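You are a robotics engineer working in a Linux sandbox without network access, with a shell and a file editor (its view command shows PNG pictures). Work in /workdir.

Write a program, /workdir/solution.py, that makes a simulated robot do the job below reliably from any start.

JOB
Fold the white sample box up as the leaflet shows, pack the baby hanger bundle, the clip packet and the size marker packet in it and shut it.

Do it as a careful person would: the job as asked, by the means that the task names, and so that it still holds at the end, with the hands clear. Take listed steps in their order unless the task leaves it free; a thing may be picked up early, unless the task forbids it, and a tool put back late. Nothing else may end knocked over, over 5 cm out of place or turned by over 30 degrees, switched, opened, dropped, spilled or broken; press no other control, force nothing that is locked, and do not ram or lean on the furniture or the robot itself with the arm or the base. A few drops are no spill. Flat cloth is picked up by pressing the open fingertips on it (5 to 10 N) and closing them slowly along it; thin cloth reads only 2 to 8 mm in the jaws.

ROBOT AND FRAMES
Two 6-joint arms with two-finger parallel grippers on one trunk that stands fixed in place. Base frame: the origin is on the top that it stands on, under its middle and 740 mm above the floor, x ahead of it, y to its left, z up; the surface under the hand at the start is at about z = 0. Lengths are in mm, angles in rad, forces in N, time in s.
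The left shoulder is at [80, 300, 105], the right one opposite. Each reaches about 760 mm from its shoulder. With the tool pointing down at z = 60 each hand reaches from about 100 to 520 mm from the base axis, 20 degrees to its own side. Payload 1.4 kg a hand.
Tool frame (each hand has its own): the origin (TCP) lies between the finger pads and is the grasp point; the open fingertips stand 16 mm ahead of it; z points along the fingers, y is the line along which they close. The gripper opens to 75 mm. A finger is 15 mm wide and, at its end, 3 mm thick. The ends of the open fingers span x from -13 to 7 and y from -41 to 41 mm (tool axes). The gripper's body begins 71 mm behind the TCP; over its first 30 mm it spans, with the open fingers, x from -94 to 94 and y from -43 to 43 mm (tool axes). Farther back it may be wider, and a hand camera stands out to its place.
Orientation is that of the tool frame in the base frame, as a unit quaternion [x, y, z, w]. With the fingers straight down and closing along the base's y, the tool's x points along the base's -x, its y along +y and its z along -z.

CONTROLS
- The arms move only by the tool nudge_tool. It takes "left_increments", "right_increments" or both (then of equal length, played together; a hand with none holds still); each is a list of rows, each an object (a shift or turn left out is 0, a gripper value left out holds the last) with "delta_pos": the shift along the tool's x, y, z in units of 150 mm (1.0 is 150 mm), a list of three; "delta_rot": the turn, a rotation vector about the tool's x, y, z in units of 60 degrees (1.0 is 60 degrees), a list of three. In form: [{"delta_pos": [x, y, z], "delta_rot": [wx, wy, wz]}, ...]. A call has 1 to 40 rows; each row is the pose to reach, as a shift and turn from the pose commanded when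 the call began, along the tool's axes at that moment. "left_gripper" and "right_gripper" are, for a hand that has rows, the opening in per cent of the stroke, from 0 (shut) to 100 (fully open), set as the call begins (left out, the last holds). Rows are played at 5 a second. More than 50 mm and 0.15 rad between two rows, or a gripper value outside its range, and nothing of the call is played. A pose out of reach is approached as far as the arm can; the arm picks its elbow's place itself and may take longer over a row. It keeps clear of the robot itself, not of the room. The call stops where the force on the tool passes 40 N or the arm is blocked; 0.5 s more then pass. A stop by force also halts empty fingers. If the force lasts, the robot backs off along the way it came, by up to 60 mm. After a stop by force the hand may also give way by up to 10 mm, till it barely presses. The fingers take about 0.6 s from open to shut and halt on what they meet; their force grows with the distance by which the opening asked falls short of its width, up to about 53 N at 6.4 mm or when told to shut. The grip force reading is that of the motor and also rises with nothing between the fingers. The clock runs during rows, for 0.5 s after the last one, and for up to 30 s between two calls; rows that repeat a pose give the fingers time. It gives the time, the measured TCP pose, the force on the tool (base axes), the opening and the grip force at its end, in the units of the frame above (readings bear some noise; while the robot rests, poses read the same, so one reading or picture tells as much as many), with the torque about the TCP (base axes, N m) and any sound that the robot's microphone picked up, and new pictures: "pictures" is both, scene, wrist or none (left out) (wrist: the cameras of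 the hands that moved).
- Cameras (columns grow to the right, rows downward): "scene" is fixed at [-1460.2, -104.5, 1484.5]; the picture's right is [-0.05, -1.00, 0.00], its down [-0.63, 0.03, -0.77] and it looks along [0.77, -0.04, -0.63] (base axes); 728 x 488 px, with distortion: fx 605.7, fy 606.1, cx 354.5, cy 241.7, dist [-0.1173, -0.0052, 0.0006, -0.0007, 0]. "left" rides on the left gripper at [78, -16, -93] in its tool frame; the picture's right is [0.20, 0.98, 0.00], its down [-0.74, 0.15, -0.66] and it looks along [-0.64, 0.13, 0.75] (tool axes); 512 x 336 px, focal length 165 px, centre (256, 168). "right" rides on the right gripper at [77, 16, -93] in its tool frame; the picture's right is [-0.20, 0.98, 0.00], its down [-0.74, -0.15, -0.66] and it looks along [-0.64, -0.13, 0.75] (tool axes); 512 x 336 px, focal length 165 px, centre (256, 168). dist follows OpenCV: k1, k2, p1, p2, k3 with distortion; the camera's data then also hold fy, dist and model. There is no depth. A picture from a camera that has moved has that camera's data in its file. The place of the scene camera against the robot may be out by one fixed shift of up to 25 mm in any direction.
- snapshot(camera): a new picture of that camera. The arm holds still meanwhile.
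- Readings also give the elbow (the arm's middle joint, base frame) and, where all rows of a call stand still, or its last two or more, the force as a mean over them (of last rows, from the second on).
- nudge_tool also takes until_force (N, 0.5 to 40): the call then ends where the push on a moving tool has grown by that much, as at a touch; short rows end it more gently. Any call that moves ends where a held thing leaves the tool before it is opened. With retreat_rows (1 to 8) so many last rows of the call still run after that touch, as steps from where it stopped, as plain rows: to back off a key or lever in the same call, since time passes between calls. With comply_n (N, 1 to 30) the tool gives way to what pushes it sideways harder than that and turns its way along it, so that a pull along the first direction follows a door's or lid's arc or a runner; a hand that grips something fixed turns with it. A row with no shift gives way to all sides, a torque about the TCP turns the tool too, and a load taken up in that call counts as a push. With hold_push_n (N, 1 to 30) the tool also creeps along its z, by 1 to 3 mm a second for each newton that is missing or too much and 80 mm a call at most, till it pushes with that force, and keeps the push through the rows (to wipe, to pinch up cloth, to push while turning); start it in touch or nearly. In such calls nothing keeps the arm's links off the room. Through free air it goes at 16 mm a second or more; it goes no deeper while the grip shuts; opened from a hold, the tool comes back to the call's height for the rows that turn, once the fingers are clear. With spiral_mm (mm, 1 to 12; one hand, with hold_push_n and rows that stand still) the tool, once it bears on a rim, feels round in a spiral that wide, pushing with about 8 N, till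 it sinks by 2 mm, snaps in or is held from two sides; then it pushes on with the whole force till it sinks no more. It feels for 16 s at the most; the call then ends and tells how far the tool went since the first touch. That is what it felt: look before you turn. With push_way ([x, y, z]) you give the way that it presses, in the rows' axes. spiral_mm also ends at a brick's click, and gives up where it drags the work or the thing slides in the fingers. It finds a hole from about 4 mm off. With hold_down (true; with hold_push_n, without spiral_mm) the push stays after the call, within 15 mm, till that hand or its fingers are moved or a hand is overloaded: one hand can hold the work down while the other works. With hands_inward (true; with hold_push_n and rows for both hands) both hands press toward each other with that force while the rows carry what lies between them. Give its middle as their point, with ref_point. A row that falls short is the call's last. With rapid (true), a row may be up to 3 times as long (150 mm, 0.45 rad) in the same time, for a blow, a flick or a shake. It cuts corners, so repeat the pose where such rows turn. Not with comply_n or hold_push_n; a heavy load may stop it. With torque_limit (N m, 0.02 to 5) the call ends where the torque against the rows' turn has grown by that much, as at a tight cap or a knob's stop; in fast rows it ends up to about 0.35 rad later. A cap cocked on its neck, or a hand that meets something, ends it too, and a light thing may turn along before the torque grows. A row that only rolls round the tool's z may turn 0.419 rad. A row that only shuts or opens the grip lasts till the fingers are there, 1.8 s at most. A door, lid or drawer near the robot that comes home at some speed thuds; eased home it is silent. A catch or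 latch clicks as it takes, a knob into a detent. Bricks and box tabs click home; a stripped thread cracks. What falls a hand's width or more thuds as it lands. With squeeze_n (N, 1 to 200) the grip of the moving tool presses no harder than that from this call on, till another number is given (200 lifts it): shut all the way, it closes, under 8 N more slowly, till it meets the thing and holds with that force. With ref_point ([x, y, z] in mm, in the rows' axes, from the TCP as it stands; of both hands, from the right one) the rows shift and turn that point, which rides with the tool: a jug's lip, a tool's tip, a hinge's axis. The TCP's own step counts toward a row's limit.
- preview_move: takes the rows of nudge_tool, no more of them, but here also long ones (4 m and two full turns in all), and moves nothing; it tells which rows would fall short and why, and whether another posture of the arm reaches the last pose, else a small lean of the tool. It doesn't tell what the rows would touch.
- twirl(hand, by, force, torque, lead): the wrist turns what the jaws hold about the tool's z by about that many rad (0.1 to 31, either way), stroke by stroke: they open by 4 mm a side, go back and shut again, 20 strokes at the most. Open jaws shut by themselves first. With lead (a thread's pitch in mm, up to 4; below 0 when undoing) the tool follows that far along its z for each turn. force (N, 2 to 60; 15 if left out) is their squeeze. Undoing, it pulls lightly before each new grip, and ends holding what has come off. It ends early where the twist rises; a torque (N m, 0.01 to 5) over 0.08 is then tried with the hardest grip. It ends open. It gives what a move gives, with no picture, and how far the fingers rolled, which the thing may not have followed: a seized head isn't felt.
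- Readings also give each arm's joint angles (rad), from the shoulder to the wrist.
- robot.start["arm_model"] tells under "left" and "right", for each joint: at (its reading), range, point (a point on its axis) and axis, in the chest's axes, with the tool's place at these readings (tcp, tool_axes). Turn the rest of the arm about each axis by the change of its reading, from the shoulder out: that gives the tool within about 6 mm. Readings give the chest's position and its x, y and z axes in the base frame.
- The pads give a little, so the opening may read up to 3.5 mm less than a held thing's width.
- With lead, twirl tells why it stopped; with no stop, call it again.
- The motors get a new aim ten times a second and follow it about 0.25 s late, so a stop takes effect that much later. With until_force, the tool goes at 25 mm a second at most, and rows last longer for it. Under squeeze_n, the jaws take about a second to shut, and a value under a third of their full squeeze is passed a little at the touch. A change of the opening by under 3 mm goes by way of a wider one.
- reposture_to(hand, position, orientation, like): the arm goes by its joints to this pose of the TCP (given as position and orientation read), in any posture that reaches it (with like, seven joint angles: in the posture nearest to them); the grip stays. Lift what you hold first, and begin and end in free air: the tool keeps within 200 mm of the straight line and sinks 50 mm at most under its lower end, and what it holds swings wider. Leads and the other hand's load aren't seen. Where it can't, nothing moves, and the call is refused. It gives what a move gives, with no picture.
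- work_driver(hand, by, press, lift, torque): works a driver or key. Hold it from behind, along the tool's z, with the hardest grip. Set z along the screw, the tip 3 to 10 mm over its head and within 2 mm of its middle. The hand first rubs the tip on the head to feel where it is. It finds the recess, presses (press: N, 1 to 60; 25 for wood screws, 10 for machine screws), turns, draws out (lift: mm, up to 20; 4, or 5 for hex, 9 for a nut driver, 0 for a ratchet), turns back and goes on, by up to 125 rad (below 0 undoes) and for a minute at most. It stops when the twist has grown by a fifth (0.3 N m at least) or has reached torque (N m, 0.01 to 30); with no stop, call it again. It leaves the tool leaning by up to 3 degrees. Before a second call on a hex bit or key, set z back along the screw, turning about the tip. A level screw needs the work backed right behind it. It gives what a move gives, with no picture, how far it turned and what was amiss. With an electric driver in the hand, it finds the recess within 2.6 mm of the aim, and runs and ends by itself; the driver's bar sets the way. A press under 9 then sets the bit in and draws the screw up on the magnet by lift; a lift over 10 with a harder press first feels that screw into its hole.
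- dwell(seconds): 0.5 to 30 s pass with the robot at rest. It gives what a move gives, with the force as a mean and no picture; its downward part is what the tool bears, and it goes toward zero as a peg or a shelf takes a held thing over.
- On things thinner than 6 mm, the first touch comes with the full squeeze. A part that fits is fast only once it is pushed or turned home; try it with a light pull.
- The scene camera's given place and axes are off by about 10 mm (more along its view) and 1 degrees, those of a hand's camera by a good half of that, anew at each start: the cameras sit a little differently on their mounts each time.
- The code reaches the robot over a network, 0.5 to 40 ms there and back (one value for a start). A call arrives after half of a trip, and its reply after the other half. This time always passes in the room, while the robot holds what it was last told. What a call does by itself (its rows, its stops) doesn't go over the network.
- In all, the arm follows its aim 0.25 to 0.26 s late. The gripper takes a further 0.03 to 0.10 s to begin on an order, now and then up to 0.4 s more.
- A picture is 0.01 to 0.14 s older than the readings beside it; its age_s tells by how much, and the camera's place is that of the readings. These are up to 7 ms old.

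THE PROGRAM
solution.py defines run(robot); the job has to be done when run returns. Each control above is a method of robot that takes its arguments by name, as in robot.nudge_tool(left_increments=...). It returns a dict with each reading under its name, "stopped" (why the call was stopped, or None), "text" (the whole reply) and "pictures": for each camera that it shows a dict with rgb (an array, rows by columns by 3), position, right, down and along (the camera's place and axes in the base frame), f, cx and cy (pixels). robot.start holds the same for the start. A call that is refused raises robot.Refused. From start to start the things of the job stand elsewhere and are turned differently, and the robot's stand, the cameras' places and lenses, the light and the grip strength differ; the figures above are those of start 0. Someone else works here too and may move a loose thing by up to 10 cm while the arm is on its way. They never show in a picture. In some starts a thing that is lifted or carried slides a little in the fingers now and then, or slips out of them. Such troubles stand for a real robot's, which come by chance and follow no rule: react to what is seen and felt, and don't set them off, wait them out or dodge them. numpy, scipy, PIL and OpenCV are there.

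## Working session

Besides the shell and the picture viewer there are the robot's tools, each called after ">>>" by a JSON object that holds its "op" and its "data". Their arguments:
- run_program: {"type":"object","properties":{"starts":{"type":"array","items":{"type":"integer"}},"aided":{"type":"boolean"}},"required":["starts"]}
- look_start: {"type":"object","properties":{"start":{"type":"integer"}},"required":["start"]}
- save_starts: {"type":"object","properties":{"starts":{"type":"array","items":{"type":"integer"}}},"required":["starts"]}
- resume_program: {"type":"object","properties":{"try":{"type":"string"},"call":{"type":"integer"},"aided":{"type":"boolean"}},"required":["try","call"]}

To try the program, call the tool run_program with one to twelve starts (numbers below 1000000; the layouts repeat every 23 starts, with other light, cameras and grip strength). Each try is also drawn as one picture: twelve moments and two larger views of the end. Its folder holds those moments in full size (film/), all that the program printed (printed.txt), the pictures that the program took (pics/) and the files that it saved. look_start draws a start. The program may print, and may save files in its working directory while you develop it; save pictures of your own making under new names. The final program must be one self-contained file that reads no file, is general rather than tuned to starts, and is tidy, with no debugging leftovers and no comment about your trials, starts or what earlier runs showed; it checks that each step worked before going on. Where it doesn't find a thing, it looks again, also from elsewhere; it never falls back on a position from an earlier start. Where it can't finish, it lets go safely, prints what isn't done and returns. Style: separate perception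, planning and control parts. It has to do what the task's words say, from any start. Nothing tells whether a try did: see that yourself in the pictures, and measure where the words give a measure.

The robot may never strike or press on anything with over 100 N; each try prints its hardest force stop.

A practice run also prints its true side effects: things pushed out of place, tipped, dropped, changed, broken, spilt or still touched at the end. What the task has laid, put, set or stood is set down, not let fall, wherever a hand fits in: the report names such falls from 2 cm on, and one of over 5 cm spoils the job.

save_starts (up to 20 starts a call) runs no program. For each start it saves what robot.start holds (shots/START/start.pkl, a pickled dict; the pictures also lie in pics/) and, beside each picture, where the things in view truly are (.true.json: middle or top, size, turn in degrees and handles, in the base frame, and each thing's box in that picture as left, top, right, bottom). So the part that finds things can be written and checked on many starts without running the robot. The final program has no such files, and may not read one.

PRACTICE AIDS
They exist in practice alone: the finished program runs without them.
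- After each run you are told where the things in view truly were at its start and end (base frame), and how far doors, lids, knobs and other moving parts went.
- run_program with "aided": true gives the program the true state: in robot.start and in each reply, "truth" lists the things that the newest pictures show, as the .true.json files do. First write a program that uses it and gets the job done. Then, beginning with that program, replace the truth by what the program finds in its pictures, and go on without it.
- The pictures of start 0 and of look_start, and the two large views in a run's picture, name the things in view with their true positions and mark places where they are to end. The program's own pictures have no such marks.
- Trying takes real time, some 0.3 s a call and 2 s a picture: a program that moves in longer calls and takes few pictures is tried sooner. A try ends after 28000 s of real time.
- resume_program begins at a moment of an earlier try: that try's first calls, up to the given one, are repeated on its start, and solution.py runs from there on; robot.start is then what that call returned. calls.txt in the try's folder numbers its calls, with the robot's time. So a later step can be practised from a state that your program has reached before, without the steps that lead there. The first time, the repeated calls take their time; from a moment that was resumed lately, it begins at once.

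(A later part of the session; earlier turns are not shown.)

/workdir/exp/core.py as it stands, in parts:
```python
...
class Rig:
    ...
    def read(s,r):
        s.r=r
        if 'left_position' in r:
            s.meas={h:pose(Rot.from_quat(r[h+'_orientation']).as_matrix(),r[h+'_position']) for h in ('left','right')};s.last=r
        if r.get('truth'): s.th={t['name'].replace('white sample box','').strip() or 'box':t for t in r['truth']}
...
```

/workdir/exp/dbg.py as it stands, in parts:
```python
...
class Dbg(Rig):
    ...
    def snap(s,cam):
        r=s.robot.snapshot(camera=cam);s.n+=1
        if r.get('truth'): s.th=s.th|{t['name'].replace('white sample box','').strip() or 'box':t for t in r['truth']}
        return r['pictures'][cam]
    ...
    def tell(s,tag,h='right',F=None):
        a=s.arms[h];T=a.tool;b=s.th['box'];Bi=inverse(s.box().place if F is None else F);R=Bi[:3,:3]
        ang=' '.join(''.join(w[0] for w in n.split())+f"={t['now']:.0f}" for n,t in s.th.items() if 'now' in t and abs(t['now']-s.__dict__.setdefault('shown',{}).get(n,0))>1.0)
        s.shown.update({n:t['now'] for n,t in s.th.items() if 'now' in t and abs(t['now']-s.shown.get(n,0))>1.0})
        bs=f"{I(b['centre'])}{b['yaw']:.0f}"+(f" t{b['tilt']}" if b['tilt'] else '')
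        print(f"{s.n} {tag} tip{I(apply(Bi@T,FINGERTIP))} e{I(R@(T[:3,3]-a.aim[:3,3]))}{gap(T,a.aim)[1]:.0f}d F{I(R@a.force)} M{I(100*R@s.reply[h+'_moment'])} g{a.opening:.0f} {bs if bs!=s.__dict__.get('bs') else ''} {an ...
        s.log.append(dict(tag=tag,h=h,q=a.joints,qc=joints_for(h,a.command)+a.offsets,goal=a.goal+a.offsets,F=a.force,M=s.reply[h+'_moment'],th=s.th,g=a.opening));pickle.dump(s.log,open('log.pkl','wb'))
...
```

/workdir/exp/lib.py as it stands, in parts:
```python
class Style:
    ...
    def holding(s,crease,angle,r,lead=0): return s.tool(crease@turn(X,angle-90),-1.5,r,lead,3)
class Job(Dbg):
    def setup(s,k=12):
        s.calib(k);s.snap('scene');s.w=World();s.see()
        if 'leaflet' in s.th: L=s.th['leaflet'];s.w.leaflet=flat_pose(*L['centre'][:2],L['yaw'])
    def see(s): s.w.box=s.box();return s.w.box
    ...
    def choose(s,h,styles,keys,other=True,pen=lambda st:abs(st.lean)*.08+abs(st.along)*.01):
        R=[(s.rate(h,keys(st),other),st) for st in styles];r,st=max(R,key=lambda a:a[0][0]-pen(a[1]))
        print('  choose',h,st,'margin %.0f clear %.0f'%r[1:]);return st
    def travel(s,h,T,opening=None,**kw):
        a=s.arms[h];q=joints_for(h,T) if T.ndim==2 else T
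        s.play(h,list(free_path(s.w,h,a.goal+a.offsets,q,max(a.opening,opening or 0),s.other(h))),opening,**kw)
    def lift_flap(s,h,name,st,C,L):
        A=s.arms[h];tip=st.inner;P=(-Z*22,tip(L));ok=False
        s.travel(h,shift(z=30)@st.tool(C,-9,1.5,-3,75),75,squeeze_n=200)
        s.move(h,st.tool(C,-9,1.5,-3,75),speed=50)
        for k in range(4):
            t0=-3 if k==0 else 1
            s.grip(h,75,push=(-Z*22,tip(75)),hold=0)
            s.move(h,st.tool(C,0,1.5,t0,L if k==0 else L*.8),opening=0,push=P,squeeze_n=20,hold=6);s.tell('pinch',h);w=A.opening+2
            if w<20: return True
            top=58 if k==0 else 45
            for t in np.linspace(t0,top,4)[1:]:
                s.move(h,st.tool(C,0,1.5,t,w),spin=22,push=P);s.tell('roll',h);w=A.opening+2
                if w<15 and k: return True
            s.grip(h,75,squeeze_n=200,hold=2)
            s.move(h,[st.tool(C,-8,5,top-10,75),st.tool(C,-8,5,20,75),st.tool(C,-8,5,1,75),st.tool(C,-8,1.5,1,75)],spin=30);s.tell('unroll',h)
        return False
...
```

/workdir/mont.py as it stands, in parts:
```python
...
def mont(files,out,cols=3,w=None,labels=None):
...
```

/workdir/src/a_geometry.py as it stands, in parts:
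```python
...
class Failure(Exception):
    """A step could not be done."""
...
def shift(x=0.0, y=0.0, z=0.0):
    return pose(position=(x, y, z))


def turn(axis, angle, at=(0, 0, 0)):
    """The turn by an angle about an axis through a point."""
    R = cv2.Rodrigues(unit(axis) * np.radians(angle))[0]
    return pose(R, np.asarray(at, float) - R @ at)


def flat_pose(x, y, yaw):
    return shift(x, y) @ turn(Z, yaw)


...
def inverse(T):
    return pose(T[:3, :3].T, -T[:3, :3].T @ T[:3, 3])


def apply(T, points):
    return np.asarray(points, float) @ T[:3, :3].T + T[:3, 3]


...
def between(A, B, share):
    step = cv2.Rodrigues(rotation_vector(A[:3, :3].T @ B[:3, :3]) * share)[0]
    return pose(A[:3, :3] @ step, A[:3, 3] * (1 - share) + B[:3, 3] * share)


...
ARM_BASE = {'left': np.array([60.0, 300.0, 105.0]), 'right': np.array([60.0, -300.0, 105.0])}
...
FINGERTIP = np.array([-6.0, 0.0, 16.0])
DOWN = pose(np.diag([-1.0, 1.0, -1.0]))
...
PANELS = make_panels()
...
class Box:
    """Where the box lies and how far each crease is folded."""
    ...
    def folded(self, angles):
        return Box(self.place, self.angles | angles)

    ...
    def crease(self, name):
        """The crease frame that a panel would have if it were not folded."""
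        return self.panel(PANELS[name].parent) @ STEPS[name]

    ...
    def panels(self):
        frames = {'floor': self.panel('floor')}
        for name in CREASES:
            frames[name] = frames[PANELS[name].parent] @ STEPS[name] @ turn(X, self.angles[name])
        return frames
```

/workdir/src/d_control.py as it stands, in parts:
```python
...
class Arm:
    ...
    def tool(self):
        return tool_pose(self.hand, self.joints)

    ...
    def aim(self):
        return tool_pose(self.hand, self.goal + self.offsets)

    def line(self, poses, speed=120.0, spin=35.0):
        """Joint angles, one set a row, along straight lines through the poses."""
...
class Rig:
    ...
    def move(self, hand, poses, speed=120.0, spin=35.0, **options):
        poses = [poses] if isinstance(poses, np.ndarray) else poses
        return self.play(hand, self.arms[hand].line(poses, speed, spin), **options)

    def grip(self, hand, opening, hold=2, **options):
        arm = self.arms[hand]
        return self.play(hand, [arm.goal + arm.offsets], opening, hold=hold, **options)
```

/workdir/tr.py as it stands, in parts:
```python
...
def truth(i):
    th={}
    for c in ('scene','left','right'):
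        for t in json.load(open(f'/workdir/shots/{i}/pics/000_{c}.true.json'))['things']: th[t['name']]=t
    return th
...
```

View /workdir/start0/pics/000_scene.png

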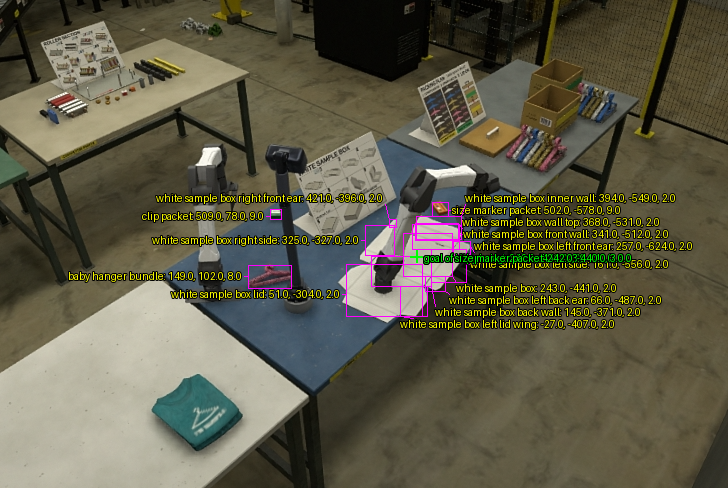

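```bash
cd /workdir && ls -lat v runs | head -70; cat tr.py topv.py mont.py exp/fake.py; cat runs/018_start12/printed.txt | head -50
```

```text
runs:
total 80
drwxr-xr-x  4 agent agent 4096 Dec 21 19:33 018_start12
drwxr-xr-x 20 agent agent 4096 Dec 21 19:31 .
drwxr-xr-x  4 agent agent 4096 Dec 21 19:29 017_start12
drwxr-xr-x  4 agent agent 4096 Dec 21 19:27 016_start12
drwxr-xr-x 10 agent agent 4096 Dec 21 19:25 ..
drwxr-xr-x  4 agent agent 4096 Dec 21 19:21 015_start12
drwxr-xr-x  4 agent agent 4096 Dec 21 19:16 014_start12
drwxr-xr-x  4 agent agent 4096 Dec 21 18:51 013_start12
drwxr-xr-x  4 agent agent 4096 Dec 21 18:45 012_start13
drwxr-xr-x  4 agent agent 4096 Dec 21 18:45 012_start35
drwxr-xr-x  4 agent agent 4096 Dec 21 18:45 012_start12
drwxr-xr-x  4 agent agent 4096 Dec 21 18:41 011_start12
drwxr-xr-x  4 agent agent 4096 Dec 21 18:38 010_start12
drwxr-xr-x  4 agent agent 4096 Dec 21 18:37 009_start12
drwxr-xr-x  4 agent agent 4096 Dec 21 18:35 008_start12
drwxr-xr-x  4 agent agent 4096 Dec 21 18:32 007_start12
drwxr-xr-x  4 agent agent 4096 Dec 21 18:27 006_start12
drwxr-xr-x  4 agent agent 4096 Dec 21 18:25 005_start12
drwxr-xr-x  4 agent agent 4096 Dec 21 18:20 004_start12
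drwxr-xr-x  3 agent agent 4096 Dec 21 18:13 002_start1

v:
total 3484
-rw-r--r--  1 agent agent 1413883 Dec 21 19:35 a.png
drwxr-xr-x 10 agent agent    4096 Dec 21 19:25 ..
-rw-r--r--  1 agent agent  229823 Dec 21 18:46 012_start35.pkl
drwxr-xr-x  2 agent agent    4096 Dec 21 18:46 .
-rw-r--r--  1 agent agent  224615 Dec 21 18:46 012_start13.pkl
-rw-r--r--  1 agent agent  225455 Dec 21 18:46 012_start12.pkl
-rw-r--r--  1 agent agent 1454070 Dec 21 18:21 b.png
import json,pickle,numpy as np
def truth(i):
    th={}
    for c in ('scene','left','right'):
        for t in json.load(open(f'/workdir/shots/{i}/pics/000_{c}.true.json'))['things']: th[t['name']]=t
    return th
def start(i): return pickle.load(open(f'/workdir/shots/{i}/start.pkl','rb'))
import numpy as np,cv2
from tr import *
def proj(p,P):
    d=P-np.array(p['position']);z=d@np.array(p['along']);x=d@np.array(p['right'])/z;y=d@np.array(p['down'])/z
    k=p.get('dist',[0]*5);r2=x*x+y*y;s=1+k[0]*r2+k[1]*r2*r2
    bad=(z<=0)|(r2>(1.2 if 'dist' in p else 99))
    u=np.stack([p['f']*x*s+p['cx'],p.get('fy',p['f'])*y*s+p['cy']],-1);u[bad]=-9
    return u
def top(p,x0=-300,x1=1000,y0=-1000,y1=600,s=2.,z=0):
    X,Y=np.meshgrid(np.arange(x1,x0,-s),np.arange(y1,y0,-s),indexing='ij')
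    u=proj(p,np.stack([X,Y,0*X+z],-1)).astype(np.float32)
    return cv2.remap(p['rgb'][...,::-1],u[...,0],u[...,1],cv2.INTER_CUBIC)
if __name__=='__main__':
    from mont import mont
    ims=[];L=[2,24,26,32,34,39,15,10,29]
    for i in L:
        im=top(start(i)['pictures']['scene'],s=2.5)
        for x in range(-200,1000,200): cv2.line(im,(0,int((1000-x)/2.5)),(999,int((1000-x)/2.5)),(0,255,0) if x==0 else (0,90,0))
        for y in range(-800,600,200): cv2.line(im,(int((600-y)/2.5),0),(int((600-y)/2.5),999),(0,255,0) if y==0 else (0,90,0))
        ims.append(im)
    mont(ims,'v/a.png',3,None,[str(i) for i in L])
import sys,cv2,numpy as np
def mont(files,out,cols=3,w=None,labels=None):
    ims=[cv2.imread(f) if isinstance(f,str) else f for f in files]
    if w: ims=[cv2.resize(i,(w,int(i.shape[0]*w/i.shape[1])),interpolation=cv2.INTER_AREA if w<i.shape[1] else cv2.INTER_CUBIC) for i in ims]
    H=max(i.shape[0] for i in ims);W=max(i.shape[1] for i in ims)
    rows=(len(ims)+cols-1)//cols
    o=np.zeros((rows*H,cols*W,3),np.uint8)
    for k,i in enumerate(ims):
        r,c=divmod(k,cols);o[r*H:r*H+i.shape[0],c*W:c*W+i.shape[1]]=i
        l=labels[k] if labels else (files[k].split('/')[-1] if isinstance(files[k],str) else str(k))
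        cv2.putText(o,l,(c*W+4,r*H+14),0,0.5,(0,255,255),1)
    cv2.imwrite(out,o)
if __name__=='__main__':
    mont(sys.argv[4:],sys.argv[1],int(sys.argv[2]),int(sys.argv[3]) or None)
# kinematic stand-in robot for dry runs (no physics)
import sys,copy;sys.path.insert(0,'/workdir')
import solution as S,numpy as np
from tr import *
from scipy.spatial.transform import Rotation as R
class Fake:
    class Refused(Exception): pass
    def __init__(s,i):
        s.start=dict(start(i));s.start['truth']=list(truth(i).values());s.r={k:v for k,v in s.start.items() if k!='pictures'};s.r['stopped']=None;s.r['text']='';s.t=0
    def snapshot(s,camera): return dict(s.r,pictures=s.start['pictures'])
    def dwell(s,seconds): return s.r
    def nudge_tool(s,**a):
        for h in S.HANDS:
            if h+'_increments' in a:
                T0=S.pose(R.from_quat(s.r[h+'_orientation']).as_matrix(),s.r[h+'_position']);L=T0;s.t+=len(a[h+'_increments'])*.2+.5
                for w in a[h+'_increments']:
                    T=T0@S.pose(R.from_rotvec(np.array(w['delta_rot'])*np.pi/3).as_matrix(),np.array(w['delta_pos'])*150);d,an=S.gap(L,T);assert d<50 and an<8.59,(d,an);L=T
                s.r[h+'_position']=T[:3,3];s.r[h+'_orientation']=R.from_matrix(T[:3,:3]).as_quat()
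                if h+'_gripper' in a: s.r[h+'_grip_width']=a[h+'_gripper']*.75
        return dict(s.r)
if __name__=='__main__':
    import os,time;f=Fake(int(sys.argv[1]));os.chdir('/workdir/v');S.Dbg.tell=lambda *a,**k:0;t=time.time();S.run(f);print('sim',f.t,'cpu',time.time()-t)
  choose left ((40, 200), 15, 0) margin 29 clear 24
  STOP stopped in row 4 (left hand): the arm was blocked (hand on something outside); the commanded pose is now the measured on
5 pin tip[192 223 8] e[0 0 0]0d F[0 0 4] M[6 -6 4] g0 [264 -441 2]57 
8 card 0 1 tip[88 58 10] e[1 -3 -1]0d F[0 -4 1] M[-1 2 6] g0  
9 card 0 -1 tip[84 -8 11] e[2 1 0]0d F[0 4 0] M[-6 4 -6] g0  
  STOP stopped in row 2 (right hand): the force on the tool passed its limit at 40 N (the readings are from after the stop); th
11 card 12 1 tip[83 17 -1] e[-1 -25 -4]4d F[-2 -7 8] M[-2 5 5] g0 [253 -429 2]58 
12 card 12 -1 tip[82 13 0] e[1 33 -3]9d F[2 7 7] M[-8 0 -6] g0 [255 -433 2]58 
16 table 0 1 tip[-58 53 6] e[1 -7 -2]1d F[0 -5 0] M[0 -1 -3] g0 [256 -433 2]58 
17 table 0 -1 tip[-63 -13 6] e[1 -4 -2]1d F[0 4 -1] M[-7 -1 5] g0  
19 table 12 1 tip[-60 -1 0] e[-3 -38 -1]8d F[1 -7 10] M[-8 0 -6] g0 [238 -424 2]57 
20 table 12 -1 tip[-60 -5 0] e[2 24 0]7d F[0 7 9] M[-11 1 8] g0  
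  choose right (s0 l0 f1) margin 18 clear 10
26 pinch tip[-134 -5 -4] e[6 -5 -5]2d F[0 0 19] M[-7 -43 -4] g62  
27 roll tip[-136 -3 6] e[7 -5 -6]3d F[-1 -4 19] M[0 -78 -4] g54 [239 -422 2]58 ls=17
28 roll tip[-132 -2 16] e[4 -4 -4]2d F[4 -2 21] M[-12 -71 -26] g54  ls=39
29 roll tip[-125 -2 25] e[2 -4 -2]2d F[1 1 18] M[-33 -49 -6] g54 [236 -422 2]59 ls=61
31 unroll tip[-142 -4 1] e[-1 -6 -3]0d F[3 2 0] M[4 1 -6] g74  ls=28
33 pinch tip[-132 -5 -1] e[3 -6 -4]1d F[-3 -3 19] M[-9 -55 8] g50  ls=29
34 roll tip[-132 -4 5] e[5 -6 -5]2d F[-1 -4 19] M[-21 -60 -3] g49  ls=43
35 roll tip[-129 -3 11] e[4 -5 -4]2d F[2 -2 19] M[-24 -60 -6] g48  ls=59
36 roll tip[-126 -2 17] e[3 -4 -3]1d F[4 1 20] M[-38 -55 -8] g47  ls=75
38 unroll tip[-141 -4 1] e[1 -6 -3]0d F[2 1 1] M[6 4 -6] g75  ls=35
40 pinch tip[-124 -6 -1] e[8 -6 -5]2d F[-1 -2 17] M[4 -42 4] g41 [235 -424 2]58 ls=46
41 roll tip[-116 -5 1] e[14 -5 -7]4d F[2 -4 18] M[-8 -42 3] g18  ls=84
42 roll tip[-108 -4 0] e[7 -4 -7]3d F[1 -3 20] M[-8 -79 0] g3 [234 -426 2]58 ls=114
45 regrip tip[-108 -5 23] e[3 -6 -2]1d F[2 0 -3] M[-2 0 -3] g2 [236 -424 15]58 t5 ls=83
46 over tip[-111 -5 15] e[12 -9 -1]8d F[-4 0 14] M[-23 -295 15] g4 [255 -398 7]59 t3 ls=126 rlw=1 lbe=-12 rs=3
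48 open tip[-109 -3 24] e[2 -7 -2]1d F[4 4 -3] M[0 5 -4] g20 [237 -429 2]58 ls=73 lbe=-1 rs=1
49 out tip[-122 -4 81] e[-1 -8 -5]1d F[1 0 -2] M[-3 4 -2] g20 [238 -428 2]58 ls=67
```

```bash
cd /workdir && python3 -c "
from tr import *
import json
t=truth(12)
for x in t: print(json.dumps(x)[:420])
"
```

```text
"white sample box"
"baby hanger bundle"
"white sample box inside"
"clip packet"
"size marker packet"
"white sample box right side"
"white sample box front wall"
"white sample box right front ear"
"white sample box wall top"
"white sample box inner wall"
"white sample box back wall"
"white sample box right back ear"
"leaflet"
"white sample box left side"
"white sample box left front ear"
"white sample box left back ear"
```

```bash
cd /workdir && python3 -c "
from tr import *
import json
t=truth(12)
for k,x in t.items(): print(json.dumps(x)[:520])
"; ls runs/018_start12 runs/018_start12/film; cat runs/018_start12/calls.txt | head -12
```

```text
{"name": "white sample box", "centre": [320.0, -315.0, 2.0], "size": [223.0, 183.0, 3.0], "yaw": 53.0, "tilt": 0, "foot_top_z": [0.0, 3.0], "box": [77, 0, 352, 141]}
{"name": "baby hanger bundle", "centre": [210.0, 102.0, 8.0], "size": [180.0, 89.0, 17.0], "yaw": 49.0, "tilt": 0, "foot_top_z": [0.0, 17.0]}
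{"name": "white sample box inside", "top": [319.0, -314.0, 3.0], "size": [196.0, 146.0], "yaw": 53.0}
{"name": "clip packet", "centre": [310.0, 314.0, 9.0], "size": [85.0, 45.0, 17.0], "yaw": -21.0, "tilt": 0, "foot_top_z": [0.0, 17.0]}
{"name": "size marker packet", "centre": [537.0, -549.0, 9.0], "size": [70.0, 40.0, 17.0], "yaw": -139.0, "tilt": 0, "foot_top_z": [0.0, 17.0], "box": [124, 187, 163, 212]}
{"name": "white sample box right side", "centre": [405.0, -203.0, 2.0], "moves": "turns", "axis": [0.8, -0.6, 0.0], "pivot": [388.0, -226.0, 2.0], "now": 0.0, "shut_open": [90.0, 0.0], "box": [273, 0, 421, 150]}
{"name": "white sample box front wall", "centre": [417.0, -388.0, 2.0], "moves": "turns", "axis": [-0.6, -0.8, 0.0], "pivot": [394.0, -371.0, 2.0], "now": -0.0, "shut_open": [90.0, 0.0], "box": [92, 75, 272, 169]}
{"name": "white sample box right front ear", "centre": [499.0, -274.0, 2.0], "handles": [[514.0, -291.0, 2.0]], "moves": "turns", "axis": [-0.6, -0.8, 0.0], "pivot": [476.0, -256.0, 2.0], "now": -0.0, "shut_open": [90.0, 0.0], "box": [258, 140, 303, 175]}
{"name": "white sample box wall top", "centre": [443.0, -408.0, 2.0], "moves": "turns", "axis": [-0.6, -0.8, 0.0], "pivot": [440.0, -406.0, 2.0], "now": -0.0, "shut_open": [90.0, 0.0], "box": [105, 121, 254, 170]}
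{"name": "white sample box inner wall", "centre": [468.0, -427.0, 2.0], "handles": [[485.0, -439.0, 2.0]], "moves": "turns", "axis": [-0.6, -0.8, 0.0], "pivot": [445.0, -410.0, 2.0], "now": -0.0, "shut_open": [90.0, 0.0], "box": [106, 125, 253, 190]}
{"name": "white sample box back wall", "centre": [224.0, -242.0, 2.0], "moves": "turns", "axis": [0.6, 0.8, 0.0], "pivot": [247.0, -260.0, 2.0], "now": -0.0, "shut_open": [90.0, 0.0]}
{"name": "white sample box right back ear", "centre": [311.0, -132.0, 2.0], "handles": [[291.0, -122.0, 2.0]], "moves": "turns", "axis": [0.6, 0.8, 0.0], "pivot": [335.0, -149.0, 2.0], "now": 0.0, "shut_open": [90.0, 0.0]}
{"name": "leaflet", "centre": [572.0, -137.0, 133.0], "size": [420.0, 193.0, 265.0], "yaw": -34.0, "tilt": 0, "foot_top_z": [0.0, 265.0], "box": [268, 0, 512, 336]}
{"name": "white sample box left side", "centre": [236.0, -427.0, 2.0], "moves": "turns", "axis": [-0.8, 0.6, 0.0], "pivot": [253.0, -404.0, 2.0], "now": 0.0, "shut_open": [90.0, 0.0], "box": [5, 0, 92, 72]}
{"name": "white sample box left front ear", "centre": [330.0, -498.0, 2.0], "handles": [[354.0, -503.0, 2.0]], "moves": "turns", "axis": [-0.6, -0.8, 0.0], "pivot": [306.0, -481.0, 2.0], "now": -0.0, "shut_open": [90.0, 0.0], "box": [27, 47, 100, 118]}
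{"name": "white sample box left back ear", "centre": [142.0, -356.0, 2.0], "handles": [[131.0, -334.0, 2.0]], "moves": "turns", "axis": [0.6, 0.8, 0.0], "pivot": [165.0, -375.0, 2.0], "now": 0.0, "shut_open": [90.0, 0.0]}
runs/018_start12:
calls.txt
film
film.png
log.pkl
pics
printed.txt
solution.py

runs/018_start12/film:
00_0s.png
01_6s.png
02_11s.png
03_21s.png
04_27s.png
05_39s.png
06_44s.png
07_56s.png
08_61s.png
09_72s.png
10_79s.png
11_82s.png
1 0.1 s snapshot
2 4.5 s nudge_tool
3 5.6 s nudge_tool
4 7.4 s nudge_tool
5 8.9 s nudge_tool
6 9.7 s nudge_tool
7 11.2 s nudge_tool
8 13.6 s nudge_tool
9 14.7 s nudge_tool
10 16.4 s nudge_tool
11 18.8 s nudge_tool
12 19.9 s nudge_tool
```

```bash
cd /workdir && cat > lay.py <<'EOF'
import sys;sys.path.insert(0,'/workdir')
import numpy as np,cv2
from tr import *
from mont import mont
exec(open('src/a_geometry.py').read())
def px(p): p=np.asarray(p,float);return np.stack([(650-p[...,1])/4,(950-p[...,0])/4],-1).round().astype(np.int32)
def draw(i):
    t=truth(i);im=np.full((320,410,3),60,np.uint8)
    for x in range(-200,1000,200): cv2.line(im,tuple(px((x,650))),tuple(px((x,-1000))),(80,80,80))
    for y in range(-1000,700,200): cv2.line(im,tuple(px((950,y))),tuple(px((-400,y))),(80,80,80))
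    b=t['white sample box'];B=Box(flat_pose(*b['centre'][:2],b['yaw']))
    for n,F in B.panels().items(): cv2.polylines(im,[px(apply(F,PANELS[n].outline))],True,(255,255,255))
    for n,c in (('leaflet',(0,255,255)),('baby hanger bundle',(200,100,255)),('clip packet',(0,255,0)),('size marker packet',(0,140,255))):
        if n in t:
            x=t[n];s=np.array(x['size'][:2])/2;cv2.polylines(im,[px(apply(flat_pose(*x['centre'][:2],x['yaw']),[(s[0],s[1],0),(-s[0],s[1],0),(-s[0],-s[1],0),(s[0],-s[1],0)]))],True,c)
    for p in ((60,300),(60,-300),(0,0)): cv2.circle(im,tuple(px(p)),10,(0,0,255),-1)
    E=flat_pose(0,0,-43);cv2.line(im,tuple(px(apply(E,(-300,-251,0)))),tuple(px(apply(E,(1100,-251,0)))),(255,100,0))
    return im
if __name__=='__main__': mont([draw(i) for i in range(23)],'v/lay.png',5,None,[str(i) for i in range(23)])
EOF
python3 lay.py
```

```text
(no output)
```

View /workdir/v/lay.png

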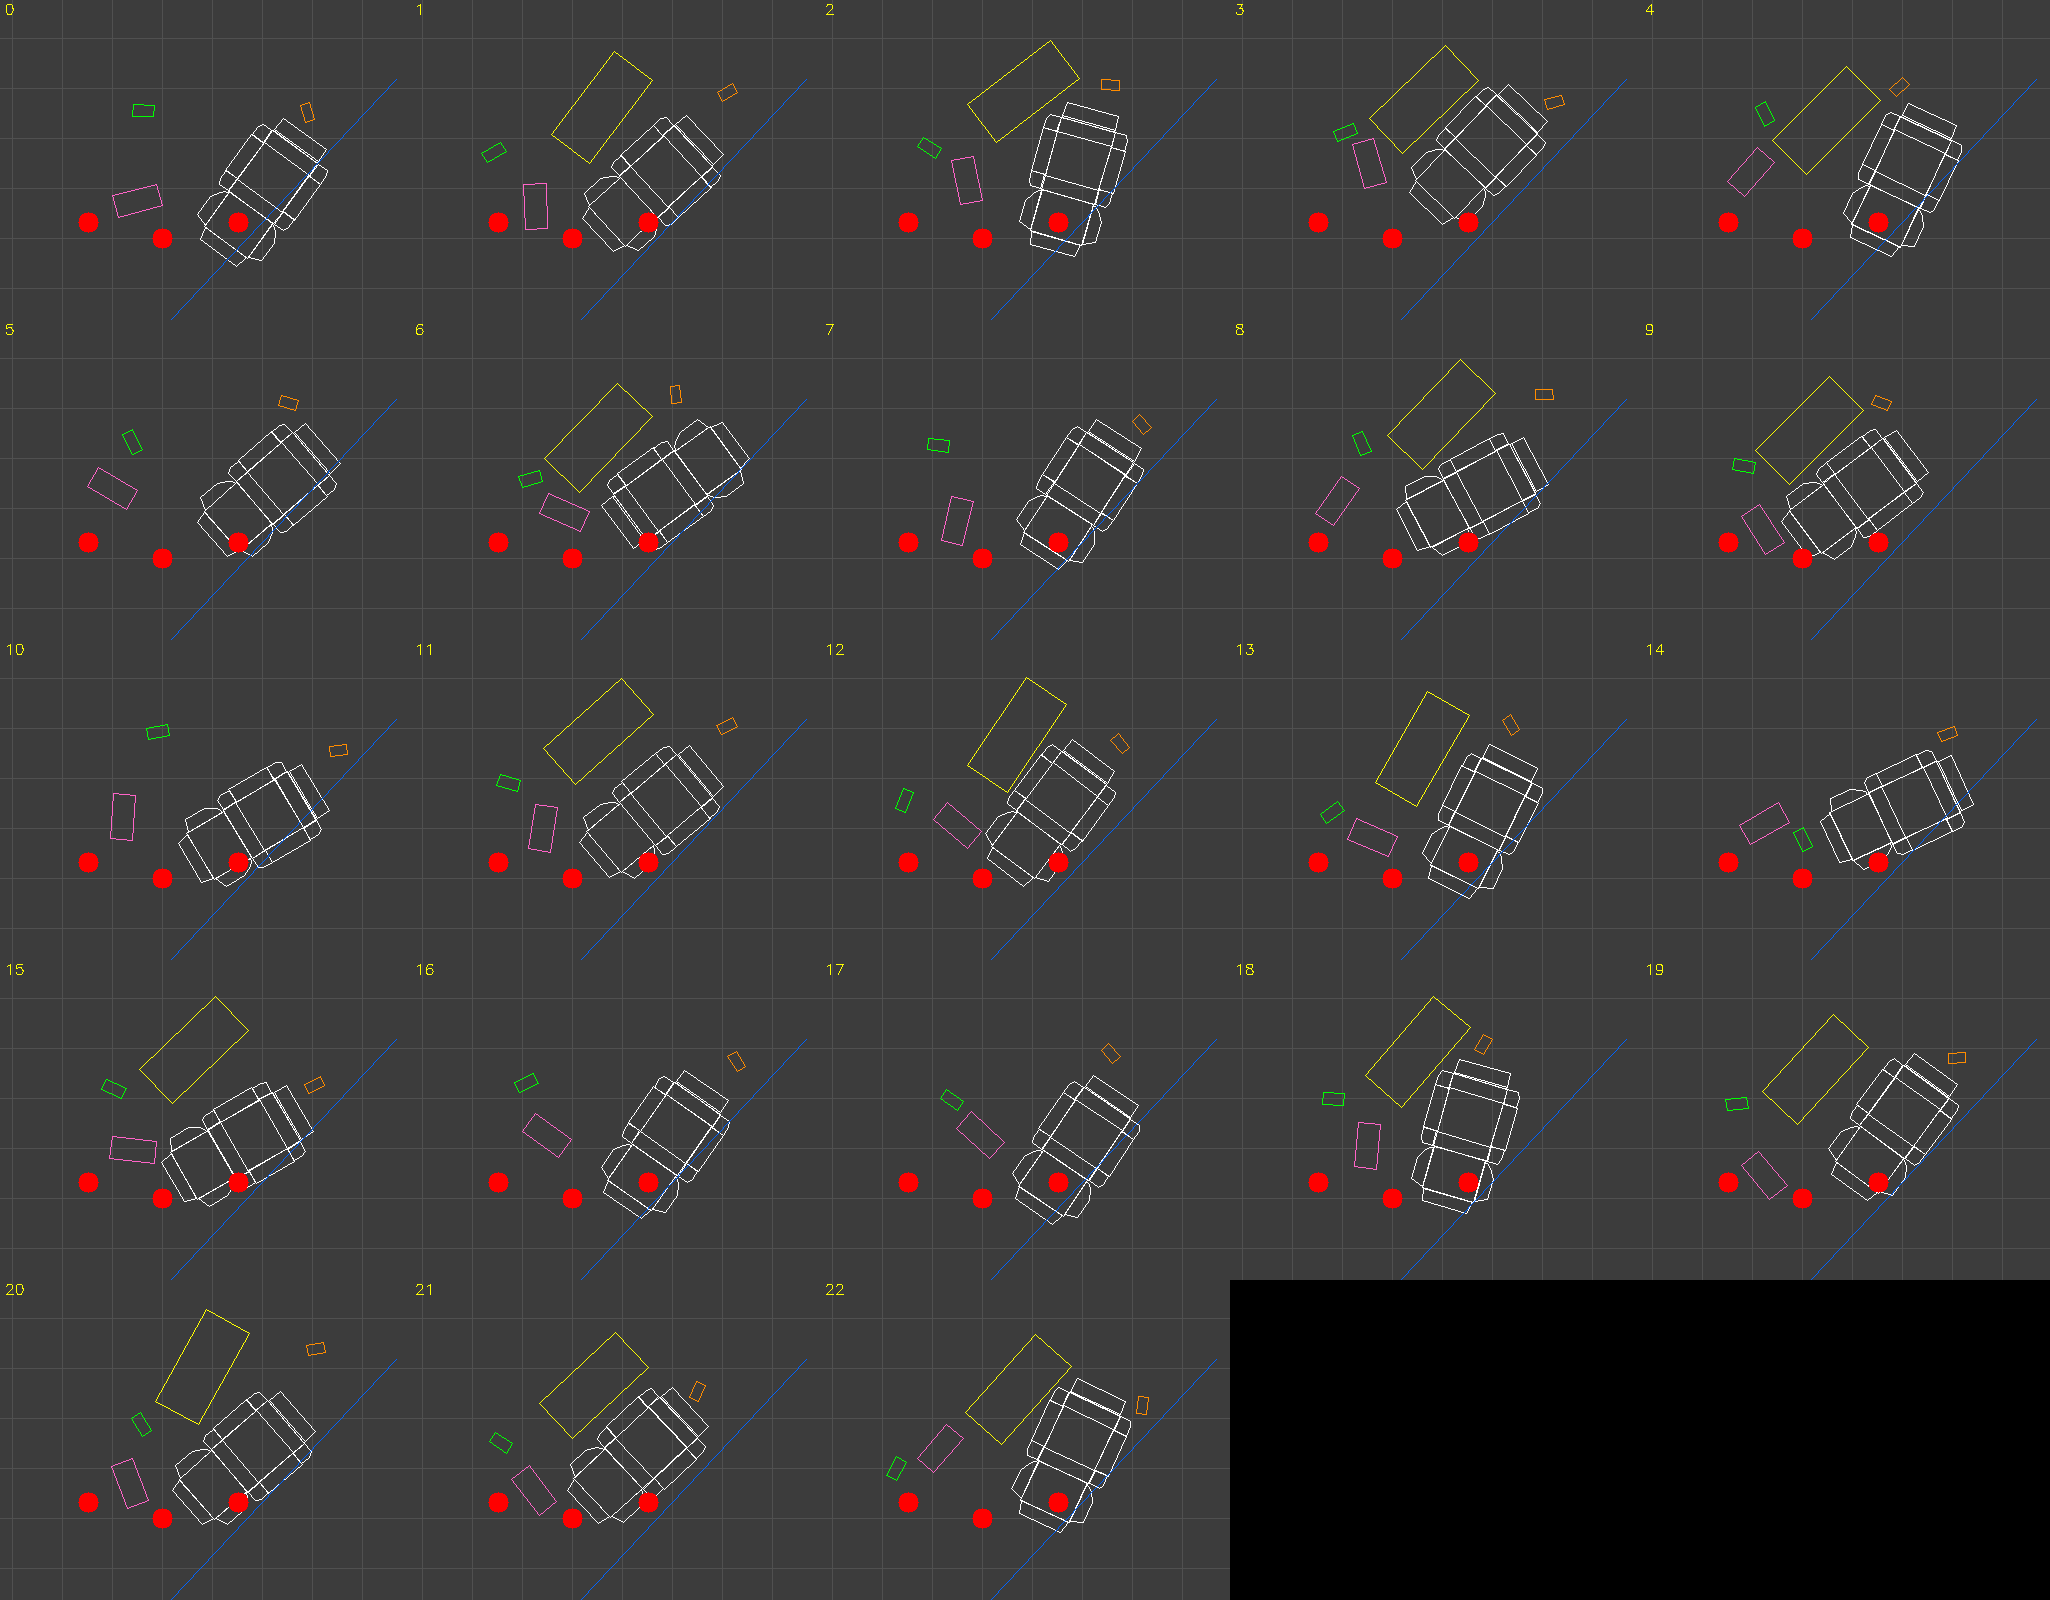

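```bash
cd /workdir
python3 - <<'EOF'
import re
s=open('exp/lib.py').read()
s=s[:s.index('    def lift_flap')]+'''    def lift_flap(s,h,name,st,C,L,inset=9,tops=(66,55,55,55,55)):
        A=s.arms[h];tip=st.inner;P=(-Z*22,tip(L))
        s.travel(h,shift(z=30)@st.tool(C,-inset,1.5,-3,75),75,squeeze_n=200)
        s.move(h,st.tool(C,-inset,1.5,-3,75),speed=50)
        for k,top in enumerate(tops):
            t0=-3 if k==0 else 1
            s.grip(h,75,push=(-Z*22,tip(75)),hold=0)
            s.move(h,st.tool(C,0,1.5,t0,L if k==0 else L*.85),opening=0,push=P,squeeze_n=20,hold=5);s.tell('pinch',h);w=A.opening+2
            t=t0
            while t<top and w>15:
                t=min(top,t+(35 if k==0 else 14));s.move(h,st.tool(C,0,1.5,t,w),spin=25,push=P);s.tell('roll',h);w=A.opening+2
            if w<=15: return t
            s.grip(h,75,squeeze_n=200,hold=2)
            s.move(h,[st.tool(C,-inset+1,5,top-10,75),st.tool(C,-inset+1,5,20,75),st.tool(C,-inset+1,5,1,75),st.tool(C,-inset+1,1.5,1,75)],spin=35);s.tell('unroll',h)
        raise Failure('lift')
    def pin(s,h,points,force=20):
        b=s.w.box;base=ARM_BASE[h]
        def T(o):
            p=apply(b.place,(*o[0],3));a=np.degrees(np.arctan2(p[1]-base[1],p[0]-base[0]))
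            return shift(*p)@turn(Z,a)@turn(Y,-o[1])@turn(Z,o[2])@DOWN@shift(*-FINGERTIP)
        o=s.choose(h,list(itertools.product(points,(0,15,30,45),(0,))),lambda o:[(T(o),0,b),(shift(z=30)@T(o),0,b)],pen=lambda o:o[1]*.05+points.index(o[0])*.3)
        s.travel(h,shift(z=30)@T(o),0,squeeze_n=200);s.move(h,T(o),speed=50);s.grip(h,0,push=(-Z*force,FINGERTIP),hold=1);s.tell('pin',h)
    def fold_flap(s,h,name,over,alongs=(-40,0,40),r=24,hold=4):
        b=s.see();C=b.crease(name);L=PANELS[name].length;ig=[name]
        keys=lambda st:[(shift(z=30)@st.tool(C,-9,1.5,-3,75),75,b,ig),(st.tool(C,-9,1.5,-3,75),75,b,ig),(st.tool(C,0,1.5,66,L),L,b,ig),(st.holding(C,72,r),30,b,ig),(st.holding(C,over,r,4),3,b.folded({name:over}),ig),(st.holding(C,80,L+25),20,b,ig)]
        st=s.choose(h,[Style(a,l,f) for a in alongs for l in (-30,-15,0,15,30) for f in (0,1)],keys)
        s.lift_flap(h,name,st,C,L)
        s.move(h,st.tool(C,0,1.5,32,3),spin=25,push=(-Z*15,FINGERTIP),hold=1);s.tell('deep',h)
        s.move(h,st.tool(C,0,1.5,-12,3),spin=35,push=(-Z*5,FINGERTIP));s.tell('back',h)
        C=s.see().crease(name)
        s.grip(h,30,squeeze_n=200,hold=1);s.move(h,st.holding(C,73,r),speed=60);s.tell('up',h);s.grip(h,0,hold=3);s.tell('regrip',h)
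        s.move(h,[st.holding(C,t,r,4*(t-73)/(over-73)) for t in np.linspace(73,over,6)[1:]],spin=25,hold=hold,push=(-Z*3,FINGERTIP));s.tell('over',h)
        rest=.69*over-14
        s.move(h,[st.holding(C,t,r) for t in np.linspace(over,rest,4)[1:]],spin=35);s.tell('rest',h)
        return st,C,rest
    def carry(s,h,place,speed=70):
        A=s.arms[h];b=s.see();G=inverse(b.place)@A.aim
        s.move(h,[between(b.place,place,k/4)@G for k in range(1,5)],speed=speed,spin=20,hold=1);s.tell('carried',h)
    def let_go(s,h,by=55,opening=20):
        s.grip(h,opening,hold=1);s.move(h,s.arms[h].aim@shift(z=-by));s.tell('out',h);s.see()
def uv(u,v,yaw): return turn(Z,-43)@flat_pose(u,v,yaw+43)
'''
open('exp/lib.py','w').write(s)
EOF
cat > exp/x5.py <<'EOF'
def run(robot):
    g=Job(robot);g.setup();h='right';A=g.arms[h];b=g.see()
    g.fold_flap(h,'left side',138)
    g.carry(h,uv(480,-85,47));g.let_go(h)
    g.fold_flap(h,'right side',138);g.let_go(h)
    g.snap('scene')
EOF
cat > x.sh <<'EOF'
#!/bin/bash
./mk.sh src/a_geometry.py src/c_planning.py src/d_control.py exp/dbg.py exp/lib.py exp/$1.py
EOF
chmod +x x.sh; ./x.sh x5 && python3 exp/fake.py 12
```

```text
  choose right (s0 l15 f1) margin 10 clear 5
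  choose right (s0 l0 f0) margin 3 clear 0
sim 46.3 cpu 0.5964362621307373
```

>>> {"op": "run_program", "data": {"starts": [12], "aided": true}}

```text
start 12: the program ran to its end; ended at 86 s after 53 calls; force stops 1, the hardest at 44 N; side effects: none; picture: runs/019_start12/film.png
truly, at the start (base frame, mm): white sample box middle [320.0, -315.0, 2.0], turned 53.0 degrees; baby hanger bundle middle [210.0, 102.0, 8.0], turned 49.0 degrees; white sample box inside top [319.0, -314.0, 3.0], turned 53.0 degrees; clip packet middle [310.0, 314.0, 9.0], turned -21.0 degrees; size marker packet middle [537.0, -549.0, 9.0], turned -139.0 degrees; white sample box right side middle [405.0, -203.0, 2.0], turned to 0.0 degrees (shut 90.0, open 0.0); white sample box front wall middle [417.0, -388.0, 2.0], turned to -0.0 degrees (shut 90.0, open 0.0); white sample box right front ear middle [499.0, -274.0, 2.0], turned to -0.0 degrees (shut 90.0, open 0.0); white sample box wall top middle [443.0, -408.0, 2.0], turned to -0.0 degrees (shut 90.0, open 0.0); white sample box inner wall middle [468.0, -427.0, 2.0], turned to -0.0 degrees (shut 90.0, open 0.0); white sample box back wall middle [224.0, -242.0, 2.0], turned to -0.0 degrees (shut 90.0, open 0.0); white sample box right back ear middle [311.0, -132.0, 2.0], turned to 0.0 degrees (shut 90.0, open 0.0); leaflet middle [572.0, -137.0, 133.0], turned -34.0 degrees; white sample box left side middle [236.0, -427.0, 2.0], turned to 0.0 degrees (shut 90.0, open 0.0); white sample box left front ear middle [330.0, -498.0, 2.0], turned to -0.0 degrees (shut 90.0, open 0.0); white sample box left back ear middle [142.0, -356.0, 2.0], turned to 0.0 degrees (shut 90.0, open 0.0)
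truly, at the end (base frame, mm): white sample box middle [335.0, -298.0, 2.0], turned 52.0 degrees; baby hanger bundle middle [210.0, 102.0, 8.0], turned 49.0 degrees; white sample box inside top [333.0, -297.0, 3.0], turned 52.0 degrees; clip packet middle [310.0, 314.0, 9.0], turned -21.0 degrees; size marker packet middle [537.0, -549.0, 9.0], turned -139.0 degrees; white sample box right side middle [408.0, -203.0, 29.0], turned to 73.2 degrees (shut 90.0, open 0.0); white sample box right back ear middle [316.0, -131.0, 29.0], turned to -1.0 degrees (shut 90.0, open 0.0); white sample box right front ear middle [501.0, -275.0, 29.0], turned to -0.9 degrees (shut 90.0, open 0.0); leaflet middle [578.0, -129.0, 133.0], turned -36.0 degrees; white sample box back wall middle [239.0, -224.0, 2.0], turned to -0.0 degrees (shut 90.0, open 0.0); white sample box front wall middle [430.0, -372.0, 2.0], turned to 0.0 degrees (shut 90.0, open 0.0); white sample box wall top middle [456.0, -392.0, 2.0], turned to 0.0 degrees (shut 90.0, open 0.0); white sample box right lid wing middle [225.0, -48.0, 2.0], turned to 0.1 degrees (shut 90.0, open 0.0); white sample box inner wall middle [481.0, -411.0, 2.0], turned to -0.0 degrees (shut 90.0, open 0.0); white sample box lid middle [148.0, -153.0, 2.0], turned to 0.0 degrees (shut 90.0, open 0.0); white sample box left side middle [249.0, -409.0, 2.0], turned to 0.3 degrees (shut 90.0, open 0.0)
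truly, parts that move: white sample box right side turns from 90 (shut) to 0 (open) degrees: 0 at the start, 0 to 139.5 on the way, 73.2 at the end; white sample box front wall turns from 90 (shut) to 0 (open) degrees: -0 at the start, -0 to 0.5 on the way, 0 at the end; white sample box right front ear turns from 90 (shut) to 0 (open) degrees: -0 at the start, -6 to -0 on the way, -0.9 at the end; white sample box wall top turns from 90 (shut) to 0 (open) degrees: -0 at the start, -0.1 to -0 on the way, 0 at the end; white sample box inner wall turns from 90 (shut) to 0 (open) degrees: -0 at the start, -0 to -0 on the way, -0 at the end; white sample box back wall turns from 90 (shut) to 0 (open) degrees: -0 at the start, -0.1 to 0.2 on the way, -0 at the end; white sample box right back ear turns from 90 (shut) to 0 (open) degrees: 0 at the start, -6 to 0.2 on the way, -1 at the end; white sample box left side turns from 90 (shut) to 0 (open) degrees: 0 at the start, -0.1 to 1.2 on the way, 0.3 at the end
g11 [322 -311 2]53 
16 deep tip[-139 6 1] e[-21 6 -4]9d F[-6 -4 16] M[-2 4 10] g0 [322 -312 2]53 
  SHORT row 7 (row 7: the arm would meet the robot's body; short by 3.0 mm and 0.087 rad)
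17 back tip[-139 5 -1] e[0 0 0]0d F[-2 -2 19] M[5 18 -11] g0  
  SHORT row 1 (row 1: the arm would meet the robot's body; short by 16.0 mm and 0.122 rad)
19 up tip[-129 4 0] e[0 0 0]0d F[0 -1 19] M[8 33 -3] g30  lbe=1
20 regrip tip[-141 4 -1] e[-7 0 -1]2d F[-2 0 18] M[6 17 -1] g0 [325 -308 2]53 
21 over tip[-108 22 4] e[-2 25 -12]7d F[-4 0 5] M[3 -3 4] g0 [327 -300 2]53 
22 rest tip[-128 17 5] e[0 19 -19]5d F[1 -3 1] M[7 2 -5] g0  
23 carried tip[-214 9 -1] e[5 24 -26]6d F[4 4 -2] M[1 4 -5] g0  
25 out tip[-221 10 53] e[4 10 -24]5d F[2 0 -2] M[-3 0 -3] g20  
  choose right (s0 l0 f0) margin 2 clear -16
29 pinch tip[138 25 -3] e[1 24 -4]5d F[-3 -2 29] M[-34 50 3] g61 [329 -297 2]53 
30 roll tip[132 29 8] e[-3 28 -11]5d F[-1 -2 26] M[-46 81 9] g54  rs=35
31 roll tip[118 34 23] e[0 32 -6]6d F[-9 2 33] M[-115 107 -22] g51 [329 -295 2]52 rs=72
  STOP stopped in row 1 (right hand): the force on the tool passed its limit at 44 N (the readings are from after the stop); th
33 unroll tip[138 6 2] e[2 1 -1]1d F[-2 1 2] M[-6 -10 5] g56 [332 -297 2]52 rs=31
35 pinch tip[133 5 -1] e[-1 0 -4]0d F[3 -2 24] M[-14 64 -6] g49 [330 -299 2]52 
36 roll tip[131 6 4] e[-3 2 -6]1d F[2 -1 23] M[-25 58 -8] g48  rs=46
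37 roll tip[127 8 8] e[-3 4 -6]2d F[3 -2 22] M[-28 47 -8] g47  rs=60
38 roll tip[123 10 12] e[-3 6 -7]2d F[3 -1 21] M[-28 38 -8] g46  rs=74
39 roll tip[118 13 14] e[-4 8 -8]3d F[0 1 26] M[-54 28 -7] g44  rs=89
41 unroll tip[145 6 3] e[6 1 -1]2d F[-2 1 4] M[-4 7 12] g74  rs=43
43 pinch tip[124 5 -1] e[-7 0 -4]2d F[1 -2 24] M[-10 43 -5] g32 [331 -298 2]52 rs=57
44 roll tip[111 7 -1] e[-12 2 -8]3d F[-1 -2 24] M[-27 27 -10] g6 [332 -298 2]52 rs=97
45 deep tip[107 7 -1] e[0 2 -4]2d F[6 -2 16] M[-1 77 6] g3  rs=117
46 back tip[111 6 2] e[2 1 0]2d F[-4 1 8] M[15 -6 -5] g3  rs=79
48 up tip[118 4 17] e[-1 4 -7]2d F[-6 4 -1] M[3 -4 2] g29 [331 -298 2]52 rs=61
49 regrip tip[116 6 19] e[-6 7 -6]3d F[-8 4 -1] M[2 -3 3] g2 [329 -300 2]52 rs=71
50 over tip[97 8 10] e[-3 7 -7]2d F[-1 2 8] M[-48 36 -21] g2 [328 -304 2]52 rs=140 rbe=-6 rfe=-6
51 rest tip[112 5 19] e[3 3 -6]2d F[-5 1 1] M[30 -7 5] g2 [339 -295 2]53 rs=82 rbe=-1 rfe=-1
  SHORT row 3 (row 3: joint 4 at its end (1 is at the shoulder); short by 4.0 mm and 0.0 rad)
53 out tip[122 4 68] e[0 0 0]0d F[-5 4 -2] M[0 -9 4] g20 [335 -298 2]52 rs=73
```

```bash
cd /workdir && head -16 runs/019_start12/printed.txt
```

```text
  choose right (s0 l15 f1) margin 10 clear 5
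  SHORT row 1 (row 1: the arm would meet the robot's body; short by 7.0 mm and 0.035 rad)
  SHORT row 1 (row 1: the arm would meet the robot's body; short by 21.0 mm and 0.07 rad)
6 pinch tip[-141 7 -1] e[0 0 0]0d F[-2 -1 10] M[4 -61 -12] g54 [319 -317 2]53 
  SHORT row 1 (row 1: the arm would meet the robot's body; short by 9.0 mm and 0.122 rad)
7 roll tip[-143 6 -1] e[0 0 0]0d F[-1 -1 14] M[2 -45 -10] g48  
  SHORT row 1 (row 1: the arm would meet the robot's body; short by 13.0 mm and 0.122 rad)
8 roll tip[-144 6 -1] e[0 0 0]0d F[-3 -1 14] M[4 -56 -5] g44  ls=1
10 unroll tip[-158 7 1] e[-6 8 -2]3d F[-2 0 13] M[6 -35 1] g74 [325 -306 2]53 ls=0
  SHORT row 1 (row 1: the arm would meet the robot's body; short by 24.0 mm and 0.087 rad)
  SHORT row 1 (row 1: the arm would meet the robot's body; short by 36.0 mm and 0.14 rad)
12 pinch tip[-150 7 0] e[0 0 0]0d F[-1 0 11] M[6 -27 -1] g58 [324 -307 2]53 
  SHORT row 1 (row 1: the arm would meet the robot's body; short by 8.0 mm and 0.105 rad)
13 roll tip[-144 6 0] e[0 0 0]0d F[-1 0 12] M[5 -6 -3] g36 [323 -309 2]53 
  SHORT row 1 (row 1: the arm would meet the robot's body; short by 14.0 mm and 0.122 rad)
14 roll tip[-143 6 0] e[0 0 0]0d F[-1 -1 11] M[3 -8 3] g22 [323 -310 2]53 
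```

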